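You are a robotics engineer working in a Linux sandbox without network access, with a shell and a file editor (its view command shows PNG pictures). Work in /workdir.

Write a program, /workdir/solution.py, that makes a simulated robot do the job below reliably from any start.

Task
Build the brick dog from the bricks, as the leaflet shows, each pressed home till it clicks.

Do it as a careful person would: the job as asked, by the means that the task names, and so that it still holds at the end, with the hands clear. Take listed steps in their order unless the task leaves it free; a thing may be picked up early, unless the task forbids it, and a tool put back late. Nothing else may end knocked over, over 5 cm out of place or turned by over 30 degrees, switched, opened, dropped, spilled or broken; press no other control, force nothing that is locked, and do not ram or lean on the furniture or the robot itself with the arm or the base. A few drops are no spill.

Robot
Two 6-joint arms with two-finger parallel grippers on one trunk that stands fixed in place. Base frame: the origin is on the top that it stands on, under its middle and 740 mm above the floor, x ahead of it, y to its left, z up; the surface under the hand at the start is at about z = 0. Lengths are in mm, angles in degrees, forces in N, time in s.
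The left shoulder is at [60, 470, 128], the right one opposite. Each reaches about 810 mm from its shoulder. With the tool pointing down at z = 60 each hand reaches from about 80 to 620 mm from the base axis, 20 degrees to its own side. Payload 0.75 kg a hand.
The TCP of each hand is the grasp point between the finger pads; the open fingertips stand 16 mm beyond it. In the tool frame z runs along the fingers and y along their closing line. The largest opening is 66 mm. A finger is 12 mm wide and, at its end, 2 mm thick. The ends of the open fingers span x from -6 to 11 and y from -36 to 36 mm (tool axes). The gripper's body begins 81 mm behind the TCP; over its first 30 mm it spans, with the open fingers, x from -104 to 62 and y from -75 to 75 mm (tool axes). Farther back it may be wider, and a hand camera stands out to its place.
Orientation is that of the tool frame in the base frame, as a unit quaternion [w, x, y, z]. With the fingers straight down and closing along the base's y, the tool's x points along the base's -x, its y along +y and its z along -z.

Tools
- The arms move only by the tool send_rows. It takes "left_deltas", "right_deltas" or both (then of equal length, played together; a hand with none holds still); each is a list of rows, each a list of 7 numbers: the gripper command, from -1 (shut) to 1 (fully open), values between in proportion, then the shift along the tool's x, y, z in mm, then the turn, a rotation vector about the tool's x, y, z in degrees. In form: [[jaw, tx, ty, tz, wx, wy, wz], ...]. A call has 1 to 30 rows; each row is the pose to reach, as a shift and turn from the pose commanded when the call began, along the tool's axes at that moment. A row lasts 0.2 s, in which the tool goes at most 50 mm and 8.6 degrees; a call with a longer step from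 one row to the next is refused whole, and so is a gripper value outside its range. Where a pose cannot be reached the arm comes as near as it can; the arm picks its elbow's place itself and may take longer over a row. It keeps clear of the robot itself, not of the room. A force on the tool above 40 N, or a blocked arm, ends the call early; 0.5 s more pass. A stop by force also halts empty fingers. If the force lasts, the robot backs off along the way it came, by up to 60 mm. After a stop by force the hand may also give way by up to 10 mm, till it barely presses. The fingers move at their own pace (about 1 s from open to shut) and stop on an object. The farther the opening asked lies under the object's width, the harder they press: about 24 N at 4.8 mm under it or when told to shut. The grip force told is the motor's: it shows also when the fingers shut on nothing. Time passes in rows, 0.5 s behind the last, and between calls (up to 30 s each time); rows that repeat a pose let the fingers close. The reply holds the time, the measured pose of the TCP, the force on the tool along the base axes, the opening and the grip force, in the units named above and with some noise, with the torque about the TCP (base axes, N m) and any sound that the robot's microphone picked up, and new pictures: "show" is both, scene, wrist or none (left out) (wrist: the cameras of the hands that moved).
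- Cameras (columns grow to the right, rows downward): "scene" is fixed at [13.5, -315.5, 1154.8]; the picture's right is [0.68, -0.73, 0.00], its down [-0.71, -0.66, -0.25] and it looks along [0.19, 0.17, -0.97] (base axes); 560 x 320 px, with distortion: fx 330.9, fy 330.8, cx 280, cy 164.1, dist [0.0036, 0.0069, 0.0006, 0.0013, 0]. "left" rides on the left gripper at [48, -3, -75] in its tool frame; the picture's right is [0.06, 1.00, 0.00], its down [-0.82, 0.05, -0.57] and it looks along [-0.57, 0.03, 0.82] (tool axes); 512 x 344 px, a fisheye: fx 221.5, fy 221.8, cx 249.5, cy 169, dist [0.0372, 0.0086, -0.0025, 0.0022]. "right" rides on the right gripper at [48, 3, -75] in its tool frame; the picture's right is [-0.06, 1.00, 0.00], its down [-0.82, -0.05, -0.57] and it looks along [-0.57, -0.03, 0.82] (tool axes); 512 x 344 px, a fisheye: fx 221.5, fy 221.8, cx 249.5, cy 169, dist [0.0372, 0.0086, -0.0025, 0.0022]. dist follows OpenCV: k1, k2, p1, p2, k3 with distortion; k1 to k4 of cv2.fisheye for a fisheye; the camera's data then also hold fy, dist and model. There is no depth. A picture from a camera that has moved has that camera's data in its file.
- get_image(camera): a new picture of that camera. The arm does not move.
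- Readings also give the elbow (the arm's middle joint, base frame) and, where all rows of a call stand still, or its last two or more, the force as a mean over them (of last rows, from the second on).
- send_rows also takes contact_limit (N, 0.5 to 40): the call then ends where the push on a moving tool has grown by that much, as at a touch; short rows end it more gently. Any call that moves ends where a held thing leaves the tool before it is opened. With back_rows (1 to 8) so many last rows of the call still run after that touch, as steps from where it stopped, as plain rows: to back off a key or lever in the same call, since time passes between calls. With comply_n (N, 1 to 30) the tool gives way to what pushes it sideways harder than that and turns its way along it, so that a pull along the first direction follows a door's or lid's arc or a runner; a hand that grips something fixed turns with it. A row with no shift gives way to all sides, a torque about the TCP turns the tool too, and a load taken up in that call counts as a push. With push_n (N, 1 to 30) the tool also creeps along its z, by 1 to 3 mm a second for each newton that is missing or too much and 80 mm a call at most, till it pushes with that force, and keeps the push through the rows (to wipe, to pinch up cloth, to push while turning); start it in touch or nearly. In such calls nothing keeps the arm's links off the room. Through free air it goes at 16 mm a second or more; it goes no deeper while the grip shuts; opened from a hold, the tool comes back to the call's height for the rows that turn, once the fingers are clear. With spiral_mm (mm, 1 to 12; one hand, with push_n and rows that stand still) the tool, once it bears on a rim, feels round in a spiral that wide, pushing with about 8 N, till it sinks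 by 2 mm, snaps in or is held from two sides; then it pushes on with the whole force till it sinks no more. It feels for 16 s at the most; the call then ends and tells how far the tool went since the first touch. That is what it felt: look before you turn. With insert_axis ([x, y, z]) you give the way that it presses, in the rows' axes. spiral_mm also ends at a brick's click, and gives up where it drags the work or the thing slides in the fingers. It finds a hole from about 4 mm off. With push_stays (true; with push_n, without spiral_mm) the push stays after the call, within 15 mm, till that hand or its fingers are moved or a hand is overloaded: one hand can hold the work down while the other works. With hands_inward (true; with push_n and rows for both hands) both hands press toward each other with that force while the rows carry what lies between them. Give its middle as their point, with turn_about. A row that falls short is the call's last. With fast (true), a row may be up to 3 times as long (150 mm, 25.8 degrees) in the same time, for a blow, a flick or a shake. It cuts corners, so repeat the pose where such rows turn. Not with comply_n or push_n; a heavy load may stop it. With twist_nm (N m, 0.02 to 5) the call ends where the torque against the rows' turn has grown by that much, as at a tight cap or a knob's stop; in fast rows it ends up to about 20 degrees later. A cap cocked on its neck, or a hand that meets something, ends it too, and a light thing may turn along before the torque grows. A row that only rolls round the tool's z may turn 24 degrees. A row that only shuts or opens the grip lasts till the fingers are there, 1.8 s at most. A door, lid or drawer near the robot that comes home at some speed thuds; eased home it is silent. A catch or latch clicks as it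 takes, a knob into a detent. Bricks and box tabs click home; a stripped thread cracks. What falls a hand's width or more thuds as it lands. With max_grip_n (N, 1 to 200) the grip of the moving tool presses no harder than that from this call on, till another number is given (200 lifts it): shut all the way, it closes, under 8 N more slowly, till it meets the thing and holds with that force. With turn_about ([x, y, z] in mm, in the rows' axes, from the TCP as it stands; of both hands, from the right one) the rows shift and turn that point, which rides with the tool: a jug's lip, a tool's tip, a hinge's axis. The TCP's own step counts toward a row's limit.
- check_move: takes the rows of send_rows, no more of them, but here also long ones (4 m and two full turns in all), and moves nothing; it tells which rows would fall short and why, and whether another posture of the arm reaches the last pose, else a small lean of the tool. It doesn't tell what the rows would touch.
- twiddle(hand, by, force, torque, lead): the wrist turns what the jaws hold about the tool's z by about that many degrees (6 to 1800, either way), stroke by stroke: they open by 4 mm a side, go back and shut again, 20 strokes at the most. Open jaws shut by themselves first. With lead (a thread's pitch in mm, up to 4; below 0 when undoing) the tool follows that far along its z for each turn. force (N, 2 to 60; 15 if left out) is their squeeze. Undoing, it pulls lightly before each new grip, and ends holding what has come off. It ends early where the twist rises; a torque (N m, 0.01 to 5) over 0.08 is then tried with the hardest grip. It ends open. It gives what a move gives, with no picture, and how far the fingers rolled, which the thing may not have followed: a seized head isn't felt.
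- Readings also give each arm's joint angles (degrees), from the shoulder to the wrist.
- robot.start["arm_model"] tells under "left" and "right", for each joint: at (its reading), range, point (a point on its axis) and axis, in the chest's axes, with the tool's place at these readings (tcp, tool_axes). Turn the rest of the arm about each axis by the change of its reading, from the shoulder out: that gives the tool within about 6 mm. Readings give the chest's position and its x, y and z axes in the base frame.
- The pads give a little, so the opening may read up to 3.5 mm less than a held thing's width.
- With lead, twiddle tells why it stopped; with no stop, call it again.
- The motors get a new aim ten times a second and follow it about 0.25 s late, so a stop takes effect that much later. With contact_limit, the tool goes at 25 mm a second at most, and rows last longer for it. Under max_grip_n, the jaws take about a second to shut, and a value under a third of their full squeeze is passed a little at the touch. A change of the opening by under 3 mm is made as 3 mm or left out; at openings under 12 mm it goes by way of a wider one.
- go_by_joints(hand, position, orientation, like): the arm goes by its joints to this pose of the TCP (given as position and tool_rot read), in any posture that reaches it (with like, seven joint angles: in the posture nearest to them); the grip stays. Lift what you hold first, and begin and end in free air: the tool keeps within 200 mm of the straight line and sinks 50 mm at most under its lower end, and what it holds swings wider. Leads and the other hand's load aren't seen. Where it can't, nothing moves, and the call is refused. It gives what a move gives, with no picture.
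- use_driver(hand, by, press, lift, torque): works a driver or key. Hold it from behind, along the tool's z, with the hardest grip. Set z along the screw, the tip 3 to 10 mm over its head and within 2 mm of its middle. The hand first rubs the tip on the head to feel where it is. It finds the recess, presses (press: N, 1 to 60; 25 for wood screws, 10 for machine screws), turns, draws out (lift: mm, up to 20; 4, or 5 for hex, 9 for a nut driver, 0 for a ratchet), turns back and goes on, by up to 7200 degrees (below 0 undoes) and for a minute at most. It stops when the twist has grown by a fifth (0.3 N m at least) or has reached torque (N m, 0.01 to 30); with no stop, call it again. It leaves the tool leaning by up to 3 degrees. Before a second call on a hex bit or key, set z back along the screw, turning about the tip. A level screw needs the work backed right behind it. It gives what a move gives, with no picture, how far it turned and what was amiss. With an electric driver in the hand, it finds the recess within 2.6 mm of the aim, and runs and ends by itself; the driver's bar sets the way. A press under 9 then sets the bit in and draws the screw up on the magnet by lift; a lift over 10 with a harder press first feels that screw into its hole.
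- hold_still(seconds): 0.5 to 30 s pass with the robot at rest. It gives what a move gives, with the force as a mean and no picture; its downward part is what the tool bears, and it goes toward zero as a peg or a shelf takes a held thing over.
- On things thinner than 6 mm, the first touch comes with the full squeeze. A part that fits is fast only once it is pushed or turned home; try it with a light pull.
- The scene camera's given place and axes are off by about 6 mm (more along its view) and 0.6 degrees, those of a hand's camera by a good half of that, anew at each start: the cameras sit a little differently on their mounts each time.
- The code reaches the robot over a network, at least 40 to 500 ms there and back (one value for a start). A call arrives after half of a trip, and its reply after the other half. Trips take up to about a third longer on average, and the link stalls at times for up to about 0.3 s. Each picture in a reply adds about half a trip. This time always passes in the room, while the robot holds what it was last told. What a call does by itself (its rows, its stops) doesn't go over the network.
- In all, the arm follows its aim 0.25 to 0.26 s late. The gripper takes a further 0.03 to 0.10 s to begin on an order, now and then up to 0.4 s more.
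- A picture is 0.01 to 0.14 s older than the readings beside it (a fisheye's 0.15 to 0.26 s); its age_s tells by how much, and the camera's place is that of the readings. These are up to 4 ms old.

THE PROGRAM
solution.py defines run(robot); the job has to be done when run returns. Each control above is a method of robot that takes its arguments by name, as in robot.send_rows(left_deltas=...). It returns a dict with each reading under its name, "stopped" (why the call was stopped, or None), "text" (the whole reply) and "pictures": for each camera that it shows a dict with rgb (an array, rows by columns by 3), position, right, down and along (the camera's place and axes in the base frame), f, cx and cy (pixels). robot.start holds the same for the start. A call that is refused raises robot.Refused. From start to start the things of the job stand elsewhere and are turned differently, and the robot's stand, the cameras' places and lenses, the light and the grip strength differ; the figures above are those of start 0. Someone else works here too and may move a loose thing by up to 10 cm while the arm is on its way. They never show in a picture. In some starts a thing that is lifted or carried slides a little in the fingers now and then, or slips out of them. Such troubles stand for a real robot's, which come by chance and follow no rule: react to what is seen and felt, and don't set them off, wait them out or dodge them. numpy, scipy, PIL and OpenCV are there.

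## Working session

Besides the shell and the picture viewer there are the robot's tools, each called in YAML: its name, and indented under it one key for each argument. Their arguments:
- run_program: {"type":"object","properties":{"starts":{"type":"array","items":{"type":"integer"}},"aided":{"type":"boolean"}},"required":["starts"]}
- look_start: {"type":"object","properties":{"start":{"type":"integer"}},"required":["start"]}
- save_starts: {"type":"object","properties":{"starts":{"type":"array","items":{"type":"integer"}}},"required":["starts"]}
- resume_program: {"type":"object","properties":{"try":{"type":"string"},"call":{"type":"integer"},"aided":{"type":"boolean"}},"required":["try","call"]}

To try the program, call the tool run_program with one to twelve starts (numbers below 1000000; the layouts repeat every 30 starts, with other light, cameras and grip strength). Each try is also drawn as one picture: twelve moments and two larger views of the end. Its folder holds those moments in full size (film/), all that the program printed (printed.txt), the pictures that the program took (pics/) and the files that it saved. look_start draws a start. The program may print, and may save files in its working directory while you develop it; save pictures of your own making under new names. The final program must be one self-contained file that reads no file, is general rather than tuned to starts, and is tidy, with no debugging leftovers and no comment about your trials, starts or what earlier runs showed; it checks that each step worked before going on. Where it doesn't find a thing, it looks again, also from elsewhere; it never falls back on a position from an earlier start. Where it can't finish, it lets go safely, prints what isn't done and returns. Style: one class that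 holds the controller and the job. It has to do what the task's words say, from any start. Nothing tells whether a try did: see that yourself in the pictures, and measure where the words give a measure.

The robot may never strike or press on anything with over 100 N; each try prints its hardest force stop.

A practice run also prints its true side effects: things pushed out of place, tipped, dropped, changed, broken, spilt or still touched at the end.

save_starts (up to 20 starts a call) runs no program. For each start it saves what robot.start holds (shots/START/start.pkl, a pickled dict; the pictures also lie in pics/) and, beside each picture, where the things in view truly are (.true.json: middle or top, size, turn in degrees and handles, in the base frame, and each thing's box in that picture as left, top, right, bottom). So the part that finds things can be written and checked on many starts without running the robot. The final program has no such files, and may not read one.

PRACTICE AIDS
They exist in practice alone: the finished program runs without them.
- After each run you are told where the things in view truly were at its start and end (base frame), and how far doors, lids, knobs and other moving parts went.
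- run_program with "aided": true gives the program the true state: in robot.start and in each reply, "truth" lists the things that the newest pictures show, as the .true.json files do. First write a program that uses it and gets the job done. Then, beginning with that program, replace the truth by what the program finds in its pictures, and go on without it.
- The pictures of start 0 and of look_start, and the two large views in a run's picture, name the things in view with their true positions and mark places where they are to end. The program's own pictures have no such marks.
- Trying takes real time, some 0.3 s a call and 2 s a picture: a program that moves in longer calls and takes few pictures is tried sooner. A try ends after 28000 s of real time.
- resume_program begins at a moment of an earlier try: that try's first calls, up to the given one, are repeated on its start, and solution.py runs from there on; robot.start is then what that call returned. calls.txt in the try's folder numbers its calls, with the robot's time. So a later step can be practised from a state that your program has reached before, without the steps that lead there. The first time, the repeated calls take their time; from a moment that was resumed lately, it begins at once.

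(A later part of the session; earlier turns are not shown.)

```bash
cd /workdir && ls && wc -l src/*.py
```

```text
dev.py
explib.py
lv.py
pics
plot.py
rect.py
runs
shots
solution.py
src
start0
t1.py
t10.py
t11.py
t12.py
t2.py
t3.py
t4.py
t5.py
t6.py
t7.py
t8.py
t9.py
tmp
tools.py
  165 src/c0.py
   99 src/d0.py
   27 src/e0.py
   29 src/e1.py
   51 src/k0.py
   23 src/r1.py
   11 src/r2.py
   38 src/r3.py
   20 src/r4.py
  372 src/v0.py
  835 total
```

```bash
cd /workdir && cat src/v0.py
```

```text
import cv2
import numpy as np
from types import SimpleNamespace as Record
from functools import lru_cache
from scipy.ndimage import gaussian_filter
from scipy.spatial import ConvexHull
from scipy.spatial.transform import Rotation

PITCH, BRICK, PLATE, GAP = 16.0, 19.2, 6.4, 0.1
STUD_HEIGHT, STUD_RADIUS, STUD_BORE, SLOPE_LIP = 4.3, 4.7, 2.9, 4.0
KINDS = {
    'base': ('green', 12, 6, PLATE, 'box'),
    'red round': ('red', 2, 2, BRICK, 'round'),
    'white 2x4': ('white', 4, 2, BRICK, 'box'),
    'white 2x8': ('white', 8, 2, BRICK, 'box'),
    'white 1x2': ('white', 1, 2, BRICK, 'box'),
    'orange 2x2': ('orange', 2, 2, BRICK, 'box'),
    'orange 2x3': ('orange', 3, 2, BRICK, 'box'),
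    'orange 2x4': ('orange', 4, 2, BRICK, 'box'),
    'orange slope': ('orange', 2, 2, BRICK, 'slope'),
    'black 2x3': ('black', 3, 2, BRICK, 'box'),
    'black round': ('black', 2, 2, PLATE, 'round'),
    'black slope': ('black', 2, 2, BRICK, 'slope'),
    'blue plate': ('blue', 3, 2, PLATE, 'box'),
}

COLOURS = {
    'wood': (1.0, 1.0, 1.0), 'green': (0.04, 0.58, 0.22), 'white': (1.3, 1.9, 3.3), 'orange': (1.3, 0.42, 0.035),
    'red': (0.66, 0.045, 0.035), 'blue': (0.02, 0.15, 1.38), 'black': (0.04, 0.052, 0.085),
}
GLARE = (0.53, 1.0, 2.3)
CHANNEL = {name: i for i, name in enumerate(COLOURS)}
TABLE_LOW, TABLE_STEP, TABLE_SIZE = np.array([-3.6, -3.6, -5.0]), np.array([0.05, 0.05, 0.25]), np.array([144, 144, 28])

def pose(position=(0, 0, 0), rotation=None):
    T = np.eye(4)
    T[:3, 3] = position
    if rotation is not None:
        T[:3, :3] = rotation
    return T

def turn(x=0.0, y=0.0, z=0.0):
    return Rotation.from_rotvec([x, y, z], degrees=True).as_matrix()

def flat(x, y, z, yaw):
    return pose((x, y, z), turn(z=yaw))

def inverse(T):
    return pose(-T[:3, :3].T @ T[:3, 3], T[:3, :3].T)

def apply(T, points):
    return points @ T[:3, :3].T + T[:3, 3]

def from_twist(v):
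    return pose(v[:3], turn(*v[3:]))

def to_twist(T):
    return np.r_[T[:3, 3], Rotation.from_matrix(T[:3, :3]).as_rotvec(degrees=True)]

def unit(v):
    return v / np.maximum(np.linalg.norm(v, axis=-1, keepdims=True), 1e-9)

def project(view, p):
    x, y, z = p[..., 0], p[..., 1], p[..., 2]
    k = view.dist
    if view.fisheye:
        r = np.hypot(x, y) + 1e-9
        a = np.arctan2(r, z)
        a2 = a * a
        s = a * (1 + a2 * (k[0] + a2 * (k[1] + a2 * (k[2] + a2 * k[3])))) / r
        u, v = x * s, y * s
    else:
        z = np.maximum(z, 1.0)
        x, y = x / z, y / z
        r2 = np.minimum(x * x + y * y, 4.0)
        s = 1 + r2 * (k[0] + r2 * (k[1] + r2 * k[4]))
        u = x * s + 2 * k[2] * x * y + k[3] * (r2 + 2 * x * x)
        v = y * s + k[2] * (r2 + 2 * y * y) + 2 * k[3] * x * y
    return np.stack([view.K[0, 0] * u + view.K[0, 2], view.K[1, 1] * v + view.K[1, 2]], -1)

def rays(view, uv):
    undistort = cv2.fisheye.undistortPoints if view.fisheye else cv2.undistortPoints
    n = undistort(np.asarray(uv, float).reshape(-1, 1, 2), view.K, view.dist).reshape(-1, 2)
    return unit(np.c_[n, np.ones(len(n))])

def colour_cell(relative):
    l = np.log(relative)
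    key = np.stack([l[..., 0] - l[..., 1], l[..., 2] - l[..., 1], l.mean(-1)], -1)
    cell = np.clip(((key - TABLE_LOW) / TABLE_STEP).astype(int), 0, TABLE_SIZE - 1)
    return np.ravel_multi_index(tuple(np.moveaxis(cell, -1, 0)), TABLE_SIZE)

@lru_cache(None)
def colour_table():
    rng, count, layers = np.random.default_rng(0), 200000, []
    for name, albedo in COLOURS.items():
        wood = name == 'wood'
        light = np.where(rng.random(count) < (0.8 if wood else 0.5), rng.normal(0, 0.3, count), rng.normal(-0.8, 0.55, count))
        shade = np.exp(light[:, None] + np.minimum(light, 0.3)[:, None] * np.array([-0.1, 0, 0.16] if name != 'black' else [-0.04, 0, 0.04]))
        gloss = np.exp(np.minimum(rng.normal(-4.5, 1.2 if wood else 2.1, count) + light, -1.7 if wood else 0.5))
        value = shade * albedo + gloss[:, None] * GLARE
        value *= np.exp(rng.normal(0, 0.05, (count, 1)) * [-0.5, 0, 1] + rng.normal(0, 0.02, (count, 3)))
        value = np.maximum(value + rng.normal(0, 0.003, (count, 3)) * [0.5, 1, 2.5], 0) + np.array([0.001, 0.002, 0.005])
        cells = np.bincount(colour_cell(value), minlength=TABLE_SIZE.prod()).reshape(TABLE_SIZE).astype(np.float32)
        layers.append((gaussian_filter(cells, 0.7) + 0.02 * gaussian_filter(cells, (3, 3, 1.5)) + 1e-5) * (3 if wood else 1))
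    table = np.stack(layers, -1).reshape(-1, len(COLOURS))
    return table / table.sum(1, keepdims=True)

def colour_maps(view):
    linear = (cv2.GaussianBlur(view.rgb.astype(np.float32), (0, 0), 0.6) / 255 + 0.02) ** 2.2
    x, y = np.meshgrid(np.arange(0, 520, 8.0), np.arange(-640, 400, 8.0))
    uv = project(view, apply(inverse(view.camera), np.c_[x.ravel(), y.ravel(), np.zeros(x.size)]))
    uv = np.vstack([uv, np.mgrid[130:390:8, 10:150:8].reshape(2, -1).T]) if view.fisheye else uv
    pixels = sample(linear, uv[sample(view.usable, uv, cv2.INTER_NEAREST) > 0])
    pixels = pixels[pixels[:, 1] > 0.03]
    chroma = np.log(pixels[:, ::2] / pixels[:, 1:2])
    centre = np.log([1.9, 0.4])
    for radius in (0.35, 0.2, 0.15):
        near = np.linalg.norm(chroma - centre, axis=1) < radius
        if near.sum() < 10:
            break
        centre = np.median(chroma[near], 0)
    level = np.median(pixels[near, 1]) if near.any() else 0.18
    wood = level * np.exp([centre[0], 0, centre[1]])
    chances = colour_table()[colour_cell(linear / wood)]
    return [np.ascontiguousarray(chances[..., k]) for k in range(len(COLOURS))]

def make_view(picture):
    axes = np.array([picture['right'], picture['down'], picture['along']], float).T
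    view = Record(rgb=np.ascontiguousarray(picture['rgb'][..., :3]), fisheye=picture.get('model') == 'fisheye',
                  dist=np.array(picture.get('dist', np.zeros(5)), float),
                  K=np.array([[picture['f'], 0, picture['cx']], [0, picture.get('fy', picture['f']), picture['cy']], [0, 0, 1.0]]),
                  camera=pose(picture['position'], Rotation.from_matrix(axes).as_matrix()))
    tone = cv2.GaussianBlur(np.sqrt(view.rgb.astype(np.float32) + 8) * 20, (0, 0), 0.6)
    view.gx = cv2.Scharr(tone, cv2.CV_32F, 1, 0) / 32
    view.gy = cv2.Scharr(tone, cv2.CV_32F, 0, 1) / 32
    h, w = view.rgb.shape[:2]
    view.usable = np.zeros((h, w), np.uint8)
    view.usable[2:-2, 2:-2] = 1
    if view.fisheye:
        v, u = np.mgrid[:h, :w]
        view.usable[np.hypot(u - picture['cx'], v - picture['cy']) > 255] = 0
    view.colour = colour_maps(view)
    return view

def sample(image, uv, mode=cv2.INTER_LINEAR):
    if uv.size == 0:
        return np.zeros(uv.shape[:-1] + image.shape[2:], image.dtype)
    grid = uv.reshape(-1, uv.shape[-2], 2).astype(np.float32)
    out = cv2.remap(image, grid, None, mode, borderMode=cv2.BORDER_CONSTANT)
    return out.reshape(uv.shape[:-1] + image.shape[2:])

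def ring(radius, z, count):
    a = (np.arange(count) + 0.5) * 2 * np.pi / count
    out = np.c_[np.cos(a), np.sin(a), np.zeros(count)]
    return out * radius + [0, 0, z], np.c_[-out[:, 1], out[:, 0], out[:, 2]], out

def line(a, b, spacing=1.6):
    a, b = np.array(a, float), np.array(b, float)
    length = np.linalg.norm(b - a)
    count = max(1, int((length - 2) / spacing))
    s = (length / 2 + (np.arange(count) - (count - 1) / 2) * spacing) / length
    return a + s[:, None] * (b - a), np.tile((b - a) / length, (count, 1))

@lru_cache(None)
def shape(kind):
    colour, nx, ny, height, form = KINDS[kind]
    a, b = nx * PITCH / 2 - GAP, ny * PITCH / 2 - GAP
    studs = np.array([[(i - (nx - 1) / 2) * PITCH, (j - (ny - 1) / 2) * PITCH, height]
                      for i in range(1 if form == 'slope' else nx) for j in range(ny)])
    planes = [[0, 0, 1, height], [0, 0, -1, 0]]
    if form == 'round':
        edges = [ring(a, z, 60)[:2] for z in (0, height)]
        planes += [[*n, a] for n in ring(a, 0, 24)[2]]
        corners = np.vstack([ring(a, z, 24)[0] for z in (0, height)])
    else:
        side = [(-a, 0), (a, 0), (a, height), (-a, height)]
        planes += [[1, 0, 0, a], [-1, 0, 0, a], [0, 1, 0, b], [0, -1, 0, b]]
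        if form == 'slope':
            side[2:3] = [(a, SLOPE_LIP), (0, height)]
            n = unit(np.array([height - SLOPE_LIP, 0, a]))
            planes.append([*n, n[2] * height])
        edges = [line((x, -b, z), (x, b, z)) for x, z in side]
        edges += [line((p[0], y, p[1]), (q[0], y, q[1])) for y in (-b, b) for p, q in zip(side, side[1:] + side[:1])]
        corners = np.array([(x, y, z) for x, z in side for y in (-b, b)])
    tags = [np.zeros(sum(len(e[0]) for e in edges), int)]
    for stud in studs:
        for tag, (radius, z, count) in enumerate([(STUD_RADIUS, STUD_HEIGHT, 12), (STUD_BORE, STUD_HEIGHT, 10), (STUD_RADIUS, 0, 12)], 1):
            p, t, _ = ring(radius, z, count)
            edges.append((p + stud, t)); tags.append(np.full(count, tag))
    return Record(kind=kind, colour=colour, form=form, height=height, half=np.array([a, b]), studs=studs, corners=corners,
                  planes=np.array(planes, float), points=np.vstack([e[0] for e in edges]),
                  tangents=np.vstack([e[1] for e in edges]), tags=np.concatenate(tags))

def behind_solid(planes, points, eye, margin=0.15):
    at_point = points @ planes[:, :3].T - planes[:, 3] + margin
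    at_eye = planes[:, :3] @ eye - planes[:, 3] + margin
    slope = at_eye - at_point
    s = -at_point / np.where(np.abs(slope) < 1e-9, 1e-9, slope)
    enter = np.where(slope < 0, s, 0).max(1)
    leave = np.where(slope >= 0, s, 1).min(1)
    return np.maximum(enter, 0) < np.minimum(leave, 1)

def behind_studs(studs, points, eye):
    ray = eye - points
    rise = np.maximum(ray[:, 2], 1e-6)
    low = np.maximum((studs[0, 2] - points[:, 2]) / rise, 0)
    high = (studs[0, 2] + STUD_HEIGHT - 0.1 - points[:, 2]) / rise
    hidden = np.zeros(len(points), bool)
    i = np.flatnonzero(high > low)
    to_stud = studs[None, :, :2] - points[i, None, :2]
    d = ray[i, None, :2]
    s = np.clip((to_stud * d).sum(2) / ((d * d).sum(2) + 1e-9), low[i, None], high[i, None])
    hidden[i] = (((to_stud - s[..., None] * d) ** 2).sum(2) < (STUD_RADIUS - 0.1) ** 2).any(1)
    return hidden

def visible_edges(view, T, parts, covers=(), studs=True):
    """parts, covers: (shape, pose in the model's frame); T: model to camera."""
    eye = inverse(T)[:3, 3]
    points, tangents, owner, tags = [], [], [], []
    for index, (s, place) in enumerate(parts):
        use = (s.tags == 0) | studs
        p, t, g = s.points[use], s.tangents[use], s.tags[use]
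        if s.form == 'round':
            e = apply(inverse(place), eye)
            for sign in (-1, 1):
                angle = np.arctan2(e[1], e[0]) + sign * np.arccos(min(1, s.half[0] / (np.hypot(*e[:2]) + 1e-9)))
                x, y = s.half[0] * np.cos(angle), s.half[0] * np.sin(angle)
                lp, lt = line((x, y, 0), (x, y, s.height))
                p, t, g = np.vstack([p, lp]), np.vstack([t, lt]), np.r_[g, np.zeros(len(lp), int)]
        points.append(apply(place, p)); tangents.append(t @ place[:3, :3].T)
        owner.append(np.full(len(p), index)); tags.append(g)
    points, tangents, owner, tags = np.vstack(points), np.vstack(tangents), np.concatenate(owner), np.concatenate(tags)
    keep = np.flatnonzero(sample(view.usable, project(view, apply(T, points)), cv2.INTER_NEAREST) > 0)
    for s, place in list(parts)[::-1] + list(covers):
        back = inverse(place)
        p, e = apply(back, points[keep]), apply(back, eye)
        hidden = behind_solid(s.planes, p, e)
        if len(s.studs):
            hidden |= behind_studs(s.studs, p, e)
        keep = keep[~hidden]
    return Record(points=points[keep], tangents=tangents[keep], owner=owner[keep], tags=tags[keep])

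def linearise(view, T, edges):
    p = apply(T, edges.points)
    uv = project(view, p)
    J = np.stack([(project(view, p + 0.01 * T[:3, k]) - uv) / 0.01 for k in range(3)], -1)
    t = unit(np.einsum('nij,nj->ni', J, edges.tangents))
    normal = np.c_[-t[:, 1], t[:, 0]]
    row = np.einsum('ni,nij->nj', normal, J)
    return uv, normal, np.c_[row, np.cross(edges.points, row) * np.pi / 180], J

def edge_strength(view, uv, normal):
    gx, gy = sample(view.gx, uv), sample(view.gy, uv)
    across = ((gx * normal[..., :1] + gy * normal[..., 1:]) ** 2).sum(-1)
    total = (gx * gx + gy * gy).sum(-1) + 1e-6
    return np.sqrt(across) * across / total

def nearest_edges(view, uv, normal, reach):
    s = np.arange(-reach - 1, reach + 1.01, 0.5)
    g = edge_strength(view, uv[:, None] + s[:, None] * normal[:, None], normal[:, None])
    mid = g[:, 1:-1]
    peak = (mid >= g[:, :-2]) & (mid > g[:, 2:])
    merit = peak * mid / (mid + 8) * np.exp(-0.5 * (s[1:-1] / (0.7 * reach)) ** 2)
    k = merit.argmax(1); i = np.arange(len(k))
    a, b, c = g[i, k], g[i, k + 1], g[i, k + 2]
    offset = s[k + 1] + 0.5 * np.clip((a - c) / (2 * np.minimum(a - 2 * b + c, -1e-6)), -0.5, 0.5)
    return offset, (merit[i, k] > 0) * b * b / (b * b + 25)

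def fit_edges(view, T, parts, covers=(), spread=(5, 5, 5, 3, 3, 3), reaches=(4, 4, 3, 3, 2, 2, 1.5, 1.5, 1.5)):
    start, stiffness = T, np.diag(1 / np.array(spread, float) ** 2)
    edges = visible_edges(view, T, parts, covers)
    if len(edges.points) < 20:
        return Record(T=T, H=stiffness, match=0.0, count=0, uv=np.zeros((0, 2)))
    for reach in reaches:
        uv, normal, A, _ = linearise(view, T, edges)
        offset, trust = nearest_edges(view, uv, normal, reach)
        step, H = solve_step(A, offset, trust, stiffness, to_twist(inverse(start) @ T), reach)
        T = T @ from_twist(step)
    merit = trust * np.exp(-0.5 * ((offset - A @ step) / 0.5) ** 2)
    return Record(T=T, H=H, match=float(merit.mean()), count=len(merit), uv=uv, merit=merit, edges=edges)

def first_colour(parts, eye, directions):
    nearest, colour = np.full(len(directions), np.inf), np.zeros(len(directions), int)
    for s, place in parts:
        back = inverse(place)
        at_eye = s.planes[:, :3] @ apply(back, eye) - s.planes[:, 3]
        slope = directions @ back[:3, :3].T @ s.planes[:, :3].T
        reach = -at_eye / np.where(np.abs(slope) < 1e-9, 1e-9, slope)
        enter, leave = np.where(slope < 0, reach, 0).max(1), np.where(slope >= 0, reach, np.inf).min(1)
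        hit = (enter < leave) & (enter < nearest)
        nearest[hit], colour[hit] = enter[hit], CHANNEL.get(s.colour, -1)
    return colour

def colour_borders(view, T, parts, covers=()):
    edges = visible_edges(view, T, parts, covers, studs=False)
    eye = inverse(T)[:3, 3]
    side = unit(np.cross(edges.points - eye, edges.tangents)) * 0.8
    plus, minus = (first_colour(list(parts) + list(covers), eye, edges.points + s - eye) for s in (side, -side))
    keep = (plus != minus) & (plus >= 0) & (minus >= 0)
    return Record(points=edges.points[keep], tangents=edges.tangents[keep], plus=plus[keep], minus=minus[keep])

def nearest_borders(view, uv, normal, borders, reach):
    width = 6
    s = np.arange(-reach - width, reach + width + 1.0)
    path = uv[:, None] + s[:, None] * normal[:, None]
    rows = np.arange(len(uv))
    chances = np.stack([sample(c, path) for c in view.colour]) * sample(view.usable, path, cv2.INTER_NEAREST)
    ahead, behind = chances[borders.plus, rows], chances[borders.minus, rows]
    total = np.cumsum(np.c_[np.zeros(len(uv)), ahead - behind], 1)
    k = np.arange(width, len(s) - width + 1)
    merit = np.minimum(total[:, k + width] - total[:, k], total[:, k] * -1 + total[:, k - width]) / width
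    place = s[k] - 0.5
    best = (merit * np.exp(-0.5 * (place / (1.2 * reach)) ** 2)).argmax(1)
    return place[best], np.clip(merit[rows, best], 0, 1)

def solve_step(A, offset, trust, stiffness, drift, reach):
    step = np.zeros(6)
    for scale in (reach, reach / 2, reach / 3):
        w = trust / (1 + ((offset - A @ step) / scale) ** 2) ** 2
        H = A.T @ (A * w[:, None]) + stiffness
        step = np.linalg.solve(H, A.T @ (w * offset) - stiffness @ drift)
    return step, H

def fit_borders(view, T, parts, covers=(), spread=(10, 10, 5, 2, 2, 5), reaches=(30, 20, 12, 8, 5, 5)):
    start, stiffness = T, np.diag(1 / np.array(spread, float) ** 2)
    for index, reach in enumerate(reaches):
        if index % 2 == 0:
            borders = colour_borders(view, T, parts, covers)
        if len(borders.points) < 8:
            return Record(T=T, match=0.0)
        uv, normal, A, _ = linearise(view, T, borders)
        offset, trust = nearest_borders(view, uv, normal, borders, reach)
        step, _ = solve_step(A, offset, trust / reach, stiffness, to_twist(inverse(start) @ T), reach)
        T = T @ from_twist(step)
    return Record(T=T, match=float(np.mean(trust * np.exp(-0.5 * ((offset - A @ step) / 2) ** 2))))

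TIP_FRONT, TIP_BACK, TIP_OUTER = (8.0, -0.07, 16.0), (-1.8, -0.07, 16.0), (8.0, 1.6, 16.0)
ROOT_BACK, ROOT_OUTER = (-27.7, 7.1, -55.0), (18.0, 24.3, -35.0)
FINGER_HULLS = (
    [(8.6, 0.1, 16.6), (-2.6, 0.1, 16.6), (8.6, 2.3, 16.6), (-2.6, 2.3, 16.6), (-29, 6.5, -55), (23, 3, -48), (21, 31, -48), (-29, 40, -55)],
    [(x, y, z) for x, z in ((17, -27), (31, -34), (40, -60), (-30, -60)) for y in (4, 90)],
)

@lru_cache(None)
def finger_shapes():
    shapes = []
    for corners in FINGER_HULLS:
        for side in (-1, 1):
            faces = np.unique(ConvexHull(np.array(corners, float) * [1, side, 1]).equations.round(5), axis=0)
            shapes.append((Record(planes=faces * [1, 1, 1, -1], studs=(), colour='finger'), side))
    return shapes

def finger_covers(tool, width):
    return [(s, tool @ pose((0, side * width / 2, 0))) for s, side in finger_shapes()]

def fit_fingers(view, T, width):
    lines = [line(TIP_FRONT, TIP_BACK, 0.4)]
    for tip, root in ((TIP_BACK, ROOT_BACK), (TIP_OUTER, ROOT_OUTER)):
        lines.append(line(tip, np.add(tip, 0.8 * np.subtract(root, tip))))
    points, tangents = (np.vstack([l[k] for l in lines]) for k in (0, 1))
    points = points + [0, width / 2, 0]
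    edges = Record(points=np.vstack([points, points * [1, -1, 1]]), tangents=np.vstack([tangents, tangents * [1, -1, 1]]))
    stiffness, fits = np.diag(1 / np.array([8, 8, 8, 0.3, 0.3, 0.3]) ** 2), []
    for shift in [(x, y, z) for x in (-5, 0, 5) for y in (-3, 3) for z in (-7, 0, 7)]:
        guess = T @ pose(shift)
        for reach in (10, 10, 8, 6, 4, 3, 2, 2, 1.5):
            uv, normal, A, _ = linearise(view, guess, edges)
            offset, trust = nearest_edges(view, uv, normal, reach)
            step, _ = solve_step(A, offset, trust, stiffness, to_twist(inverse(T) @ guess), reach)
            guess = guess @ from_twist(step)
        fits.append(Record(T=guess, match=float(np.mean(trust * np.exp(-0.5 * ((offset - A @ step) / 0.5) ** 2)))))
    return max(fits, key=lambda f: f.match)
```

```bash
cd /workdir && cat src/k0.py src/c0.py
```

```text
JOINTS = [0, 1, 3, 4, 5, 6]
OPENING = 66.0
DOWN = np.diag([-1.0, 1.0, -1.0])

def quaternion_pose(position, q):
    return pose(position, Rotation.from_quat([q[1], q[2], q[3], q[0]]).as_matrix())

def heading(T):
    return np.degrees(np.arctan2(T[1, 0], T[0, 0]))

def wrap(angle, period=360.0):
    return (angle + period / 2) % period - period / 2

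def make_chain(data, chest):
    points = apply(chest, np.array(data['point'], float)[JOINTS])
    axes = unit(np.array(data['axis'], float)[JOINTS] @ chest[:3, :3].T)
    crosses = np.array([np.cross(np.eye(3), a) for a in axes])
    tool = chest @ pose(data['tcp'], Rotation.from_matrix(np.array(data['tool_axes'], float).T).as_matrix())
    return Record(points=points, axes=axes, crosses=crosses, tool=tool, shoulder=points[1],
                  at=np.array(data['at'], float)[JOINTS], limits=np.array(data['range'], float)[JOINTS])

def forward(chain, q):
    R, p, points, axes = np.eye(3), np.zeros(3), np.empty((6, 3)), np.empty((6, 3))
    for k, angle in enumerate(np.radians(q - chain.at)):
        points[k], axes[k] = R @ chain.points[k] + p, R @ chain.axes[k]
        R = R @ (np.eye(3) + np.sin(angle) * chain.crosses[k] + (1 - np.cos(angle)) * chain.crosses[k] @ chain.crosses[k])
        p = points[k] - R @ chain.points[k]
    T = pose(p, R) @ chain.tool
    return T, np.vstack([np.cross(axes, T[:3, 3] - points).T * np.pi / 180, axes.T])

def pose_gap(target, T):
    return np.r_[target[:3, 3] - T[:3, 3], Rotation.from_matrix(target[:3, :3] @ T[:3, :3].T).as_rotvec(degrees=True)]

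def solve_joints(chain, target, seed=None):
    if seed is None:
        def bearing(T):
            return np.degrees(np.arctan2(*(T[:3, 3] - chain.shoulder)[1::-1]))
        seed = np.array([chain.at[0], 0, 90, 0, 90, 0.0])
        seed[0] = wrap(seed[0] + (bearing(target) - bearing(chain.tool)) * chain.axes[0, 2])
        T, J = forward(chain, seed)
        seed[5] = wrap(heading(target) - heading(T)) * np.sign(J[5, 5])
    q = np.array(seed, float)
    for _ in range(30):
        T, J = forward(chain, q)
        gap = pose_gap(target, T)
        if np.abs(gap).max() < 0.002:
            return q
        step = np.linalg.solve(J.T @ J + 1e-4 * np.eye(6), J.T @ gap)
        q += step * min(1.0, 20 / np.abs(step).max())
    return None

ARM_SPREAD = np.array([1.5, 1.5, 1.5, 2, 2, 2.5, 1, 1, 0.7, 0.7, 0.7, 0.2, 0.2, 0.3, 2, 2, 2, 0.4, 0.4, 0.5])
ARM_DRIFT = np.r_[0.03, 0.03, 0.04, 0.06, 0.06, 0.06, np.zeros(8), 0.15, 0.15, 0.15, 0, 0, 0]
SIGHT_NOISE = np.diag(np.array([0.15, 0.15, 0.3, 0.12, 0.12, 0.08]) ** 2)

DITHER = np.array([0.3, 0, 0.8, 0.5, 0.5, 0.5])

def down(x, y, z, yaw):
    return pose((x, y, z), turn(z=yaw) @ DOWN)

def bend(chain, q, errors):
    out = q + errors[:6]
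    out[1:3] += errors[6:8] * forward(chain, q)[1][2, 1:3] * 180 / np.pi / 400
    return out

def true_tool(chain, q, errors):
    return from_twist(errors[14:]) @ forward(chain, bend(chain, q, errors))[0] @ from_twist(errors[8:14])

def slopes(function, x, step=0.01):
    y = function(x)
    return y, np.array([(function(x + d) - y) / step for d in np.eye(len(x)) * step]).T

class Job:
    def __init__(self, robot):
        self.robot, self.log = robot, []
        self.state, self.cov = np.zeros(0), np.zeros((0, 0))
        start = robot.start
        chest = pose(start['chest position'], Rotation.from_matrix(np.array(start['chest axes'], float).T).as_matrix())
        self.arms = [Record(hand=hand, chain=make_chain(start['arm_model'][hand], chest), jaw=1.0, q=None, held=None,
                            slots=self.add_state(np.zeros(20), ARM_SPREAD)) for hand in ('left', 'right')]
        self.read(start)
        for arm in self.arms:
            view = make_view(start['pictures'][arm.hand])
            arm.mount = inverse(fit_fingers(view, inverse(view.camera) @ arm.reading, arm.width).T)
            arm.command = arm.q.copy()

    def add_state(self, values, spread):
        slots = len(self.state) + np.arange(len(values))
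        self.state, self.cov = np.r_[self.state, values], np.pad(self.cov, (0, len(values)))
        self.cov[slots, slots] = np.square(spread)
        return slots

    def read(self, reply):
        self.reply = reply
        for arm in self.arms:
            arm.reading = quaternion_pose(reply[arm.hand + '_position'], reply[arm.hand + '_tool_rot'])
            arm.width, arm.force = reply[arm.hand + '_grip_width'], np.array(reply[arm.hand + '_wrist_force'])
            told = np.array(reply[arm.hand + '_joint angles'], float)[JOINTS]
            q = solve_joints(arm.chain, arm.reading, told)
            q = told if q is None or np.abs(q - told).max() > 1 else q
            if arm.q is not None:
                self.cov[arm.slots, arm.slots] += ARM_DRIFT ** 2 * np.linalg.norm(q - arm.q) / 30
            arm.q = q
        return reply

    def tool(self, arm):
        return true_tool(arm.chain, arm.q, self.state[arm.slots])

    def joints_for(self, arm, target, seed=None):
        errors = self.state[arm.slots]
        bent = solve_joints(arm.chain, inverse(from_twist(errors[14:])) @ target @ inverse(from_twist(errors[8:14])), seed)
        if bent is None:
            return None
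        q = bent - errors[:6]
        return q + bent - bend(arm.chain, q, errors)

    def play(self, arm, path, **options):
        back = inverse(forward(arm.chain, arm.command)[0])
        rows = [[arm.jaw, *to_twist(back @ forward(arm.chain, q)[0]).tolist()] for q in path]
        reply = self.read(self.robot.send_rows(**{arm.hand + '_deltas': rows}, **options))
        arm.command = path[-1].copy()
        self.note(arm, 'play', options)
        return reply

    def note(self, arm, what, info=None):
        self.log.append(dict(reply=self.reply, hand=arm.hand, what=what, info=info, q=arm.q.copy(), command=arm.command.copy(), tool=self.tool(arm), mount=arm.mount))

    def jump(self, arm, q):
        T = forward(arm.chain, q)[0]
        x, y, z, w = Rotation.from_matrix(T[:3, :3]).as_quat().tolist()
        self.read(self.robot.go_by_joints(hand=arm.hand, position=T[:3, 3].tolist(), orientation=[w, x, y, z], like=np.insert(q, 2, 0).tolist()))
        arm.command = q.copy()
        self.note(arm, 'jump')

    def glide(self, arm, q, pace=30.0, rest=1, **options):
        gap = pose_gap(forward(arm.chain, q)[0], forward(arm.chain, arm.command)[0])
        count = int(np.ceil(max(np.linalg.norm(gap[:3]) / pace, np.linalg.norm(gap[3:]) / min(7, pace / 2), 1)))
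        path = [arm.command + (q - arm.command) * k / count for k in range(1, count + 1)] + [q] * rest
        while len(path) > 30:
            self.play(arm, path[:25])
            path = path[25:]
        return self.play(arm, path, **options)

    def band(self, arm, q):
        lever = np.abs(forward(arm.chain, q)[1][2, 1:3]) * 180 / np.pi
        centre = np.array([0, -0.0022 * lever[0], -0.0013 * lever[1], 0, 0, 0])
        return centre, np.array([0.2, 0.0017 * lever[0], 0.62, 0.15, 0.38, 0.35])

    def move(self, arm, target, **options):
        q = self.joints_for(arm, target, arm.q if options.pop('near', True) else None)
        arm.lead = self.band(arm, q)[0]
        return self.glide(arm, q + arm.lead, **options)

    def shake_in(self, arm, target, count=10, **options):
        goal = self.joints_for(arm, target, arm.q)
        command = goal + arm.lead
        start = arm.command
        ramp = int(np.ceil(np.linalg.norm(pose_gap(forward(arm.chain, command)[0], forward(arm.chain, start)[0])[:3]) / 5))
        path = [start + (command - start) * (k + 1) / ramp for k in range(ramp)]
        path += [command + (-1) ** k * (1 - k / count) * DITHER for k in range(count + 1)]
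        self.play(arm, path, **options)
        arm.lead += 0.6 * (goal - arm.q)
        return pose_gap(target, self.tool(arm))

    def settle(self, arm, target, tries=4, tolerance=0.5):
        for _ in range(tries):
            gap = self.shake_in(arm, target)
            self.log[-1]['settle'] = gap
            if np.linalg.norm(gap * [1, 1, 0.4, 1, 1, 1]) < tolerance:
                break
        return gap

    def add_thing(self, kind, x, y, yaw, spread=(8, 8, 8)):
        return Record(kind=kind, parts=[(shape(kind), np.eye(4))], slots=self.add_state([x, y, yaw], spread))

    def place_of(self, thing):
        x, y, yaw = self.state[thing.slots]
        return flat(x, y, 0, yaw)

    def look(self, arm):
        picture = self.reply.get('pictures', {}).get(arm.hand)
        if picture is None:
            picture = self.robot.get_image(camera=arm.hand)['pictures'][arm.hand]
            self.reply.setdefault('pictures', {})[arm.hand] = picture
        return make_view(picture)

    def covers(self, arm, frame):
        tool = inverse(frame) @ self.tool(arm)
        held = [(arm.held.parts[0][0], tool @ arm.grip)] if arm.held else []
        return finger_covers(tool, arm.width) + held

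    def sight(self, arm, view, thing):
        slots = np.r_[arm.slots, thing.slots]
        def seen(x):
            return inverse(true_tool(arm.chain, arm.q, x[:20]) @ arm.mount) @ flat(x[20], x[21], 0, x[22])
        self.cov[thing.slots, thing.slots] += 0.1 ** 2
        expected = seen(self.state[slots]); back = inverse(expected)
        _, A = slopes(lambda x: to_twist(back @ seen(x)), self.state[slots])
        S = A @ self.cov[np.ix_(slots, slots)] @ A.T
        spread = np.sqrt(np.diag(S)) + [0.5, 0.5, 0.5, 0.3, 0.3, 0.3]
        covers = self.covers(arm, self.place_of(thing))
        coarse = fit_borders(view, expected, thing.parts, covers, spread=spread * [2, 2, 1, 1, 1, 2])
        covers = [(s, inverse(coarse.T) @ expected @ p) for s, p in covers]
        fit = fit_edges(view, coarse.T, thing.parts, covers, spread=(9, 9, 9, 9, 9, 9))
        self.log[-1].setdefault('fits', []).append((thing.kind, coarse.match, fit.match, len(fit.uv), to_twist(back @ fit.T), fit.uv))
        if fit.match > 0.35 and len(fit.uv) > 40:
            S += 2 * np.linalg.inv(fit.H) + SIGHT_NOISE
            gain = self.cov[:, slots] @ A.T @ np.linalg.inv(S)
            self.state += gain @ to_twist(back @ fit.T)
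            self.cov -= gain @ S @ gain.T
        return Record(match=fit.match, coarse=coarse.match, gap=to_twist(back @ fit.T), count=len(fit.uv))

    def save(self):
        import pickle
        pickle.dump(self.log, open('log.pkl', 'wb'))
```

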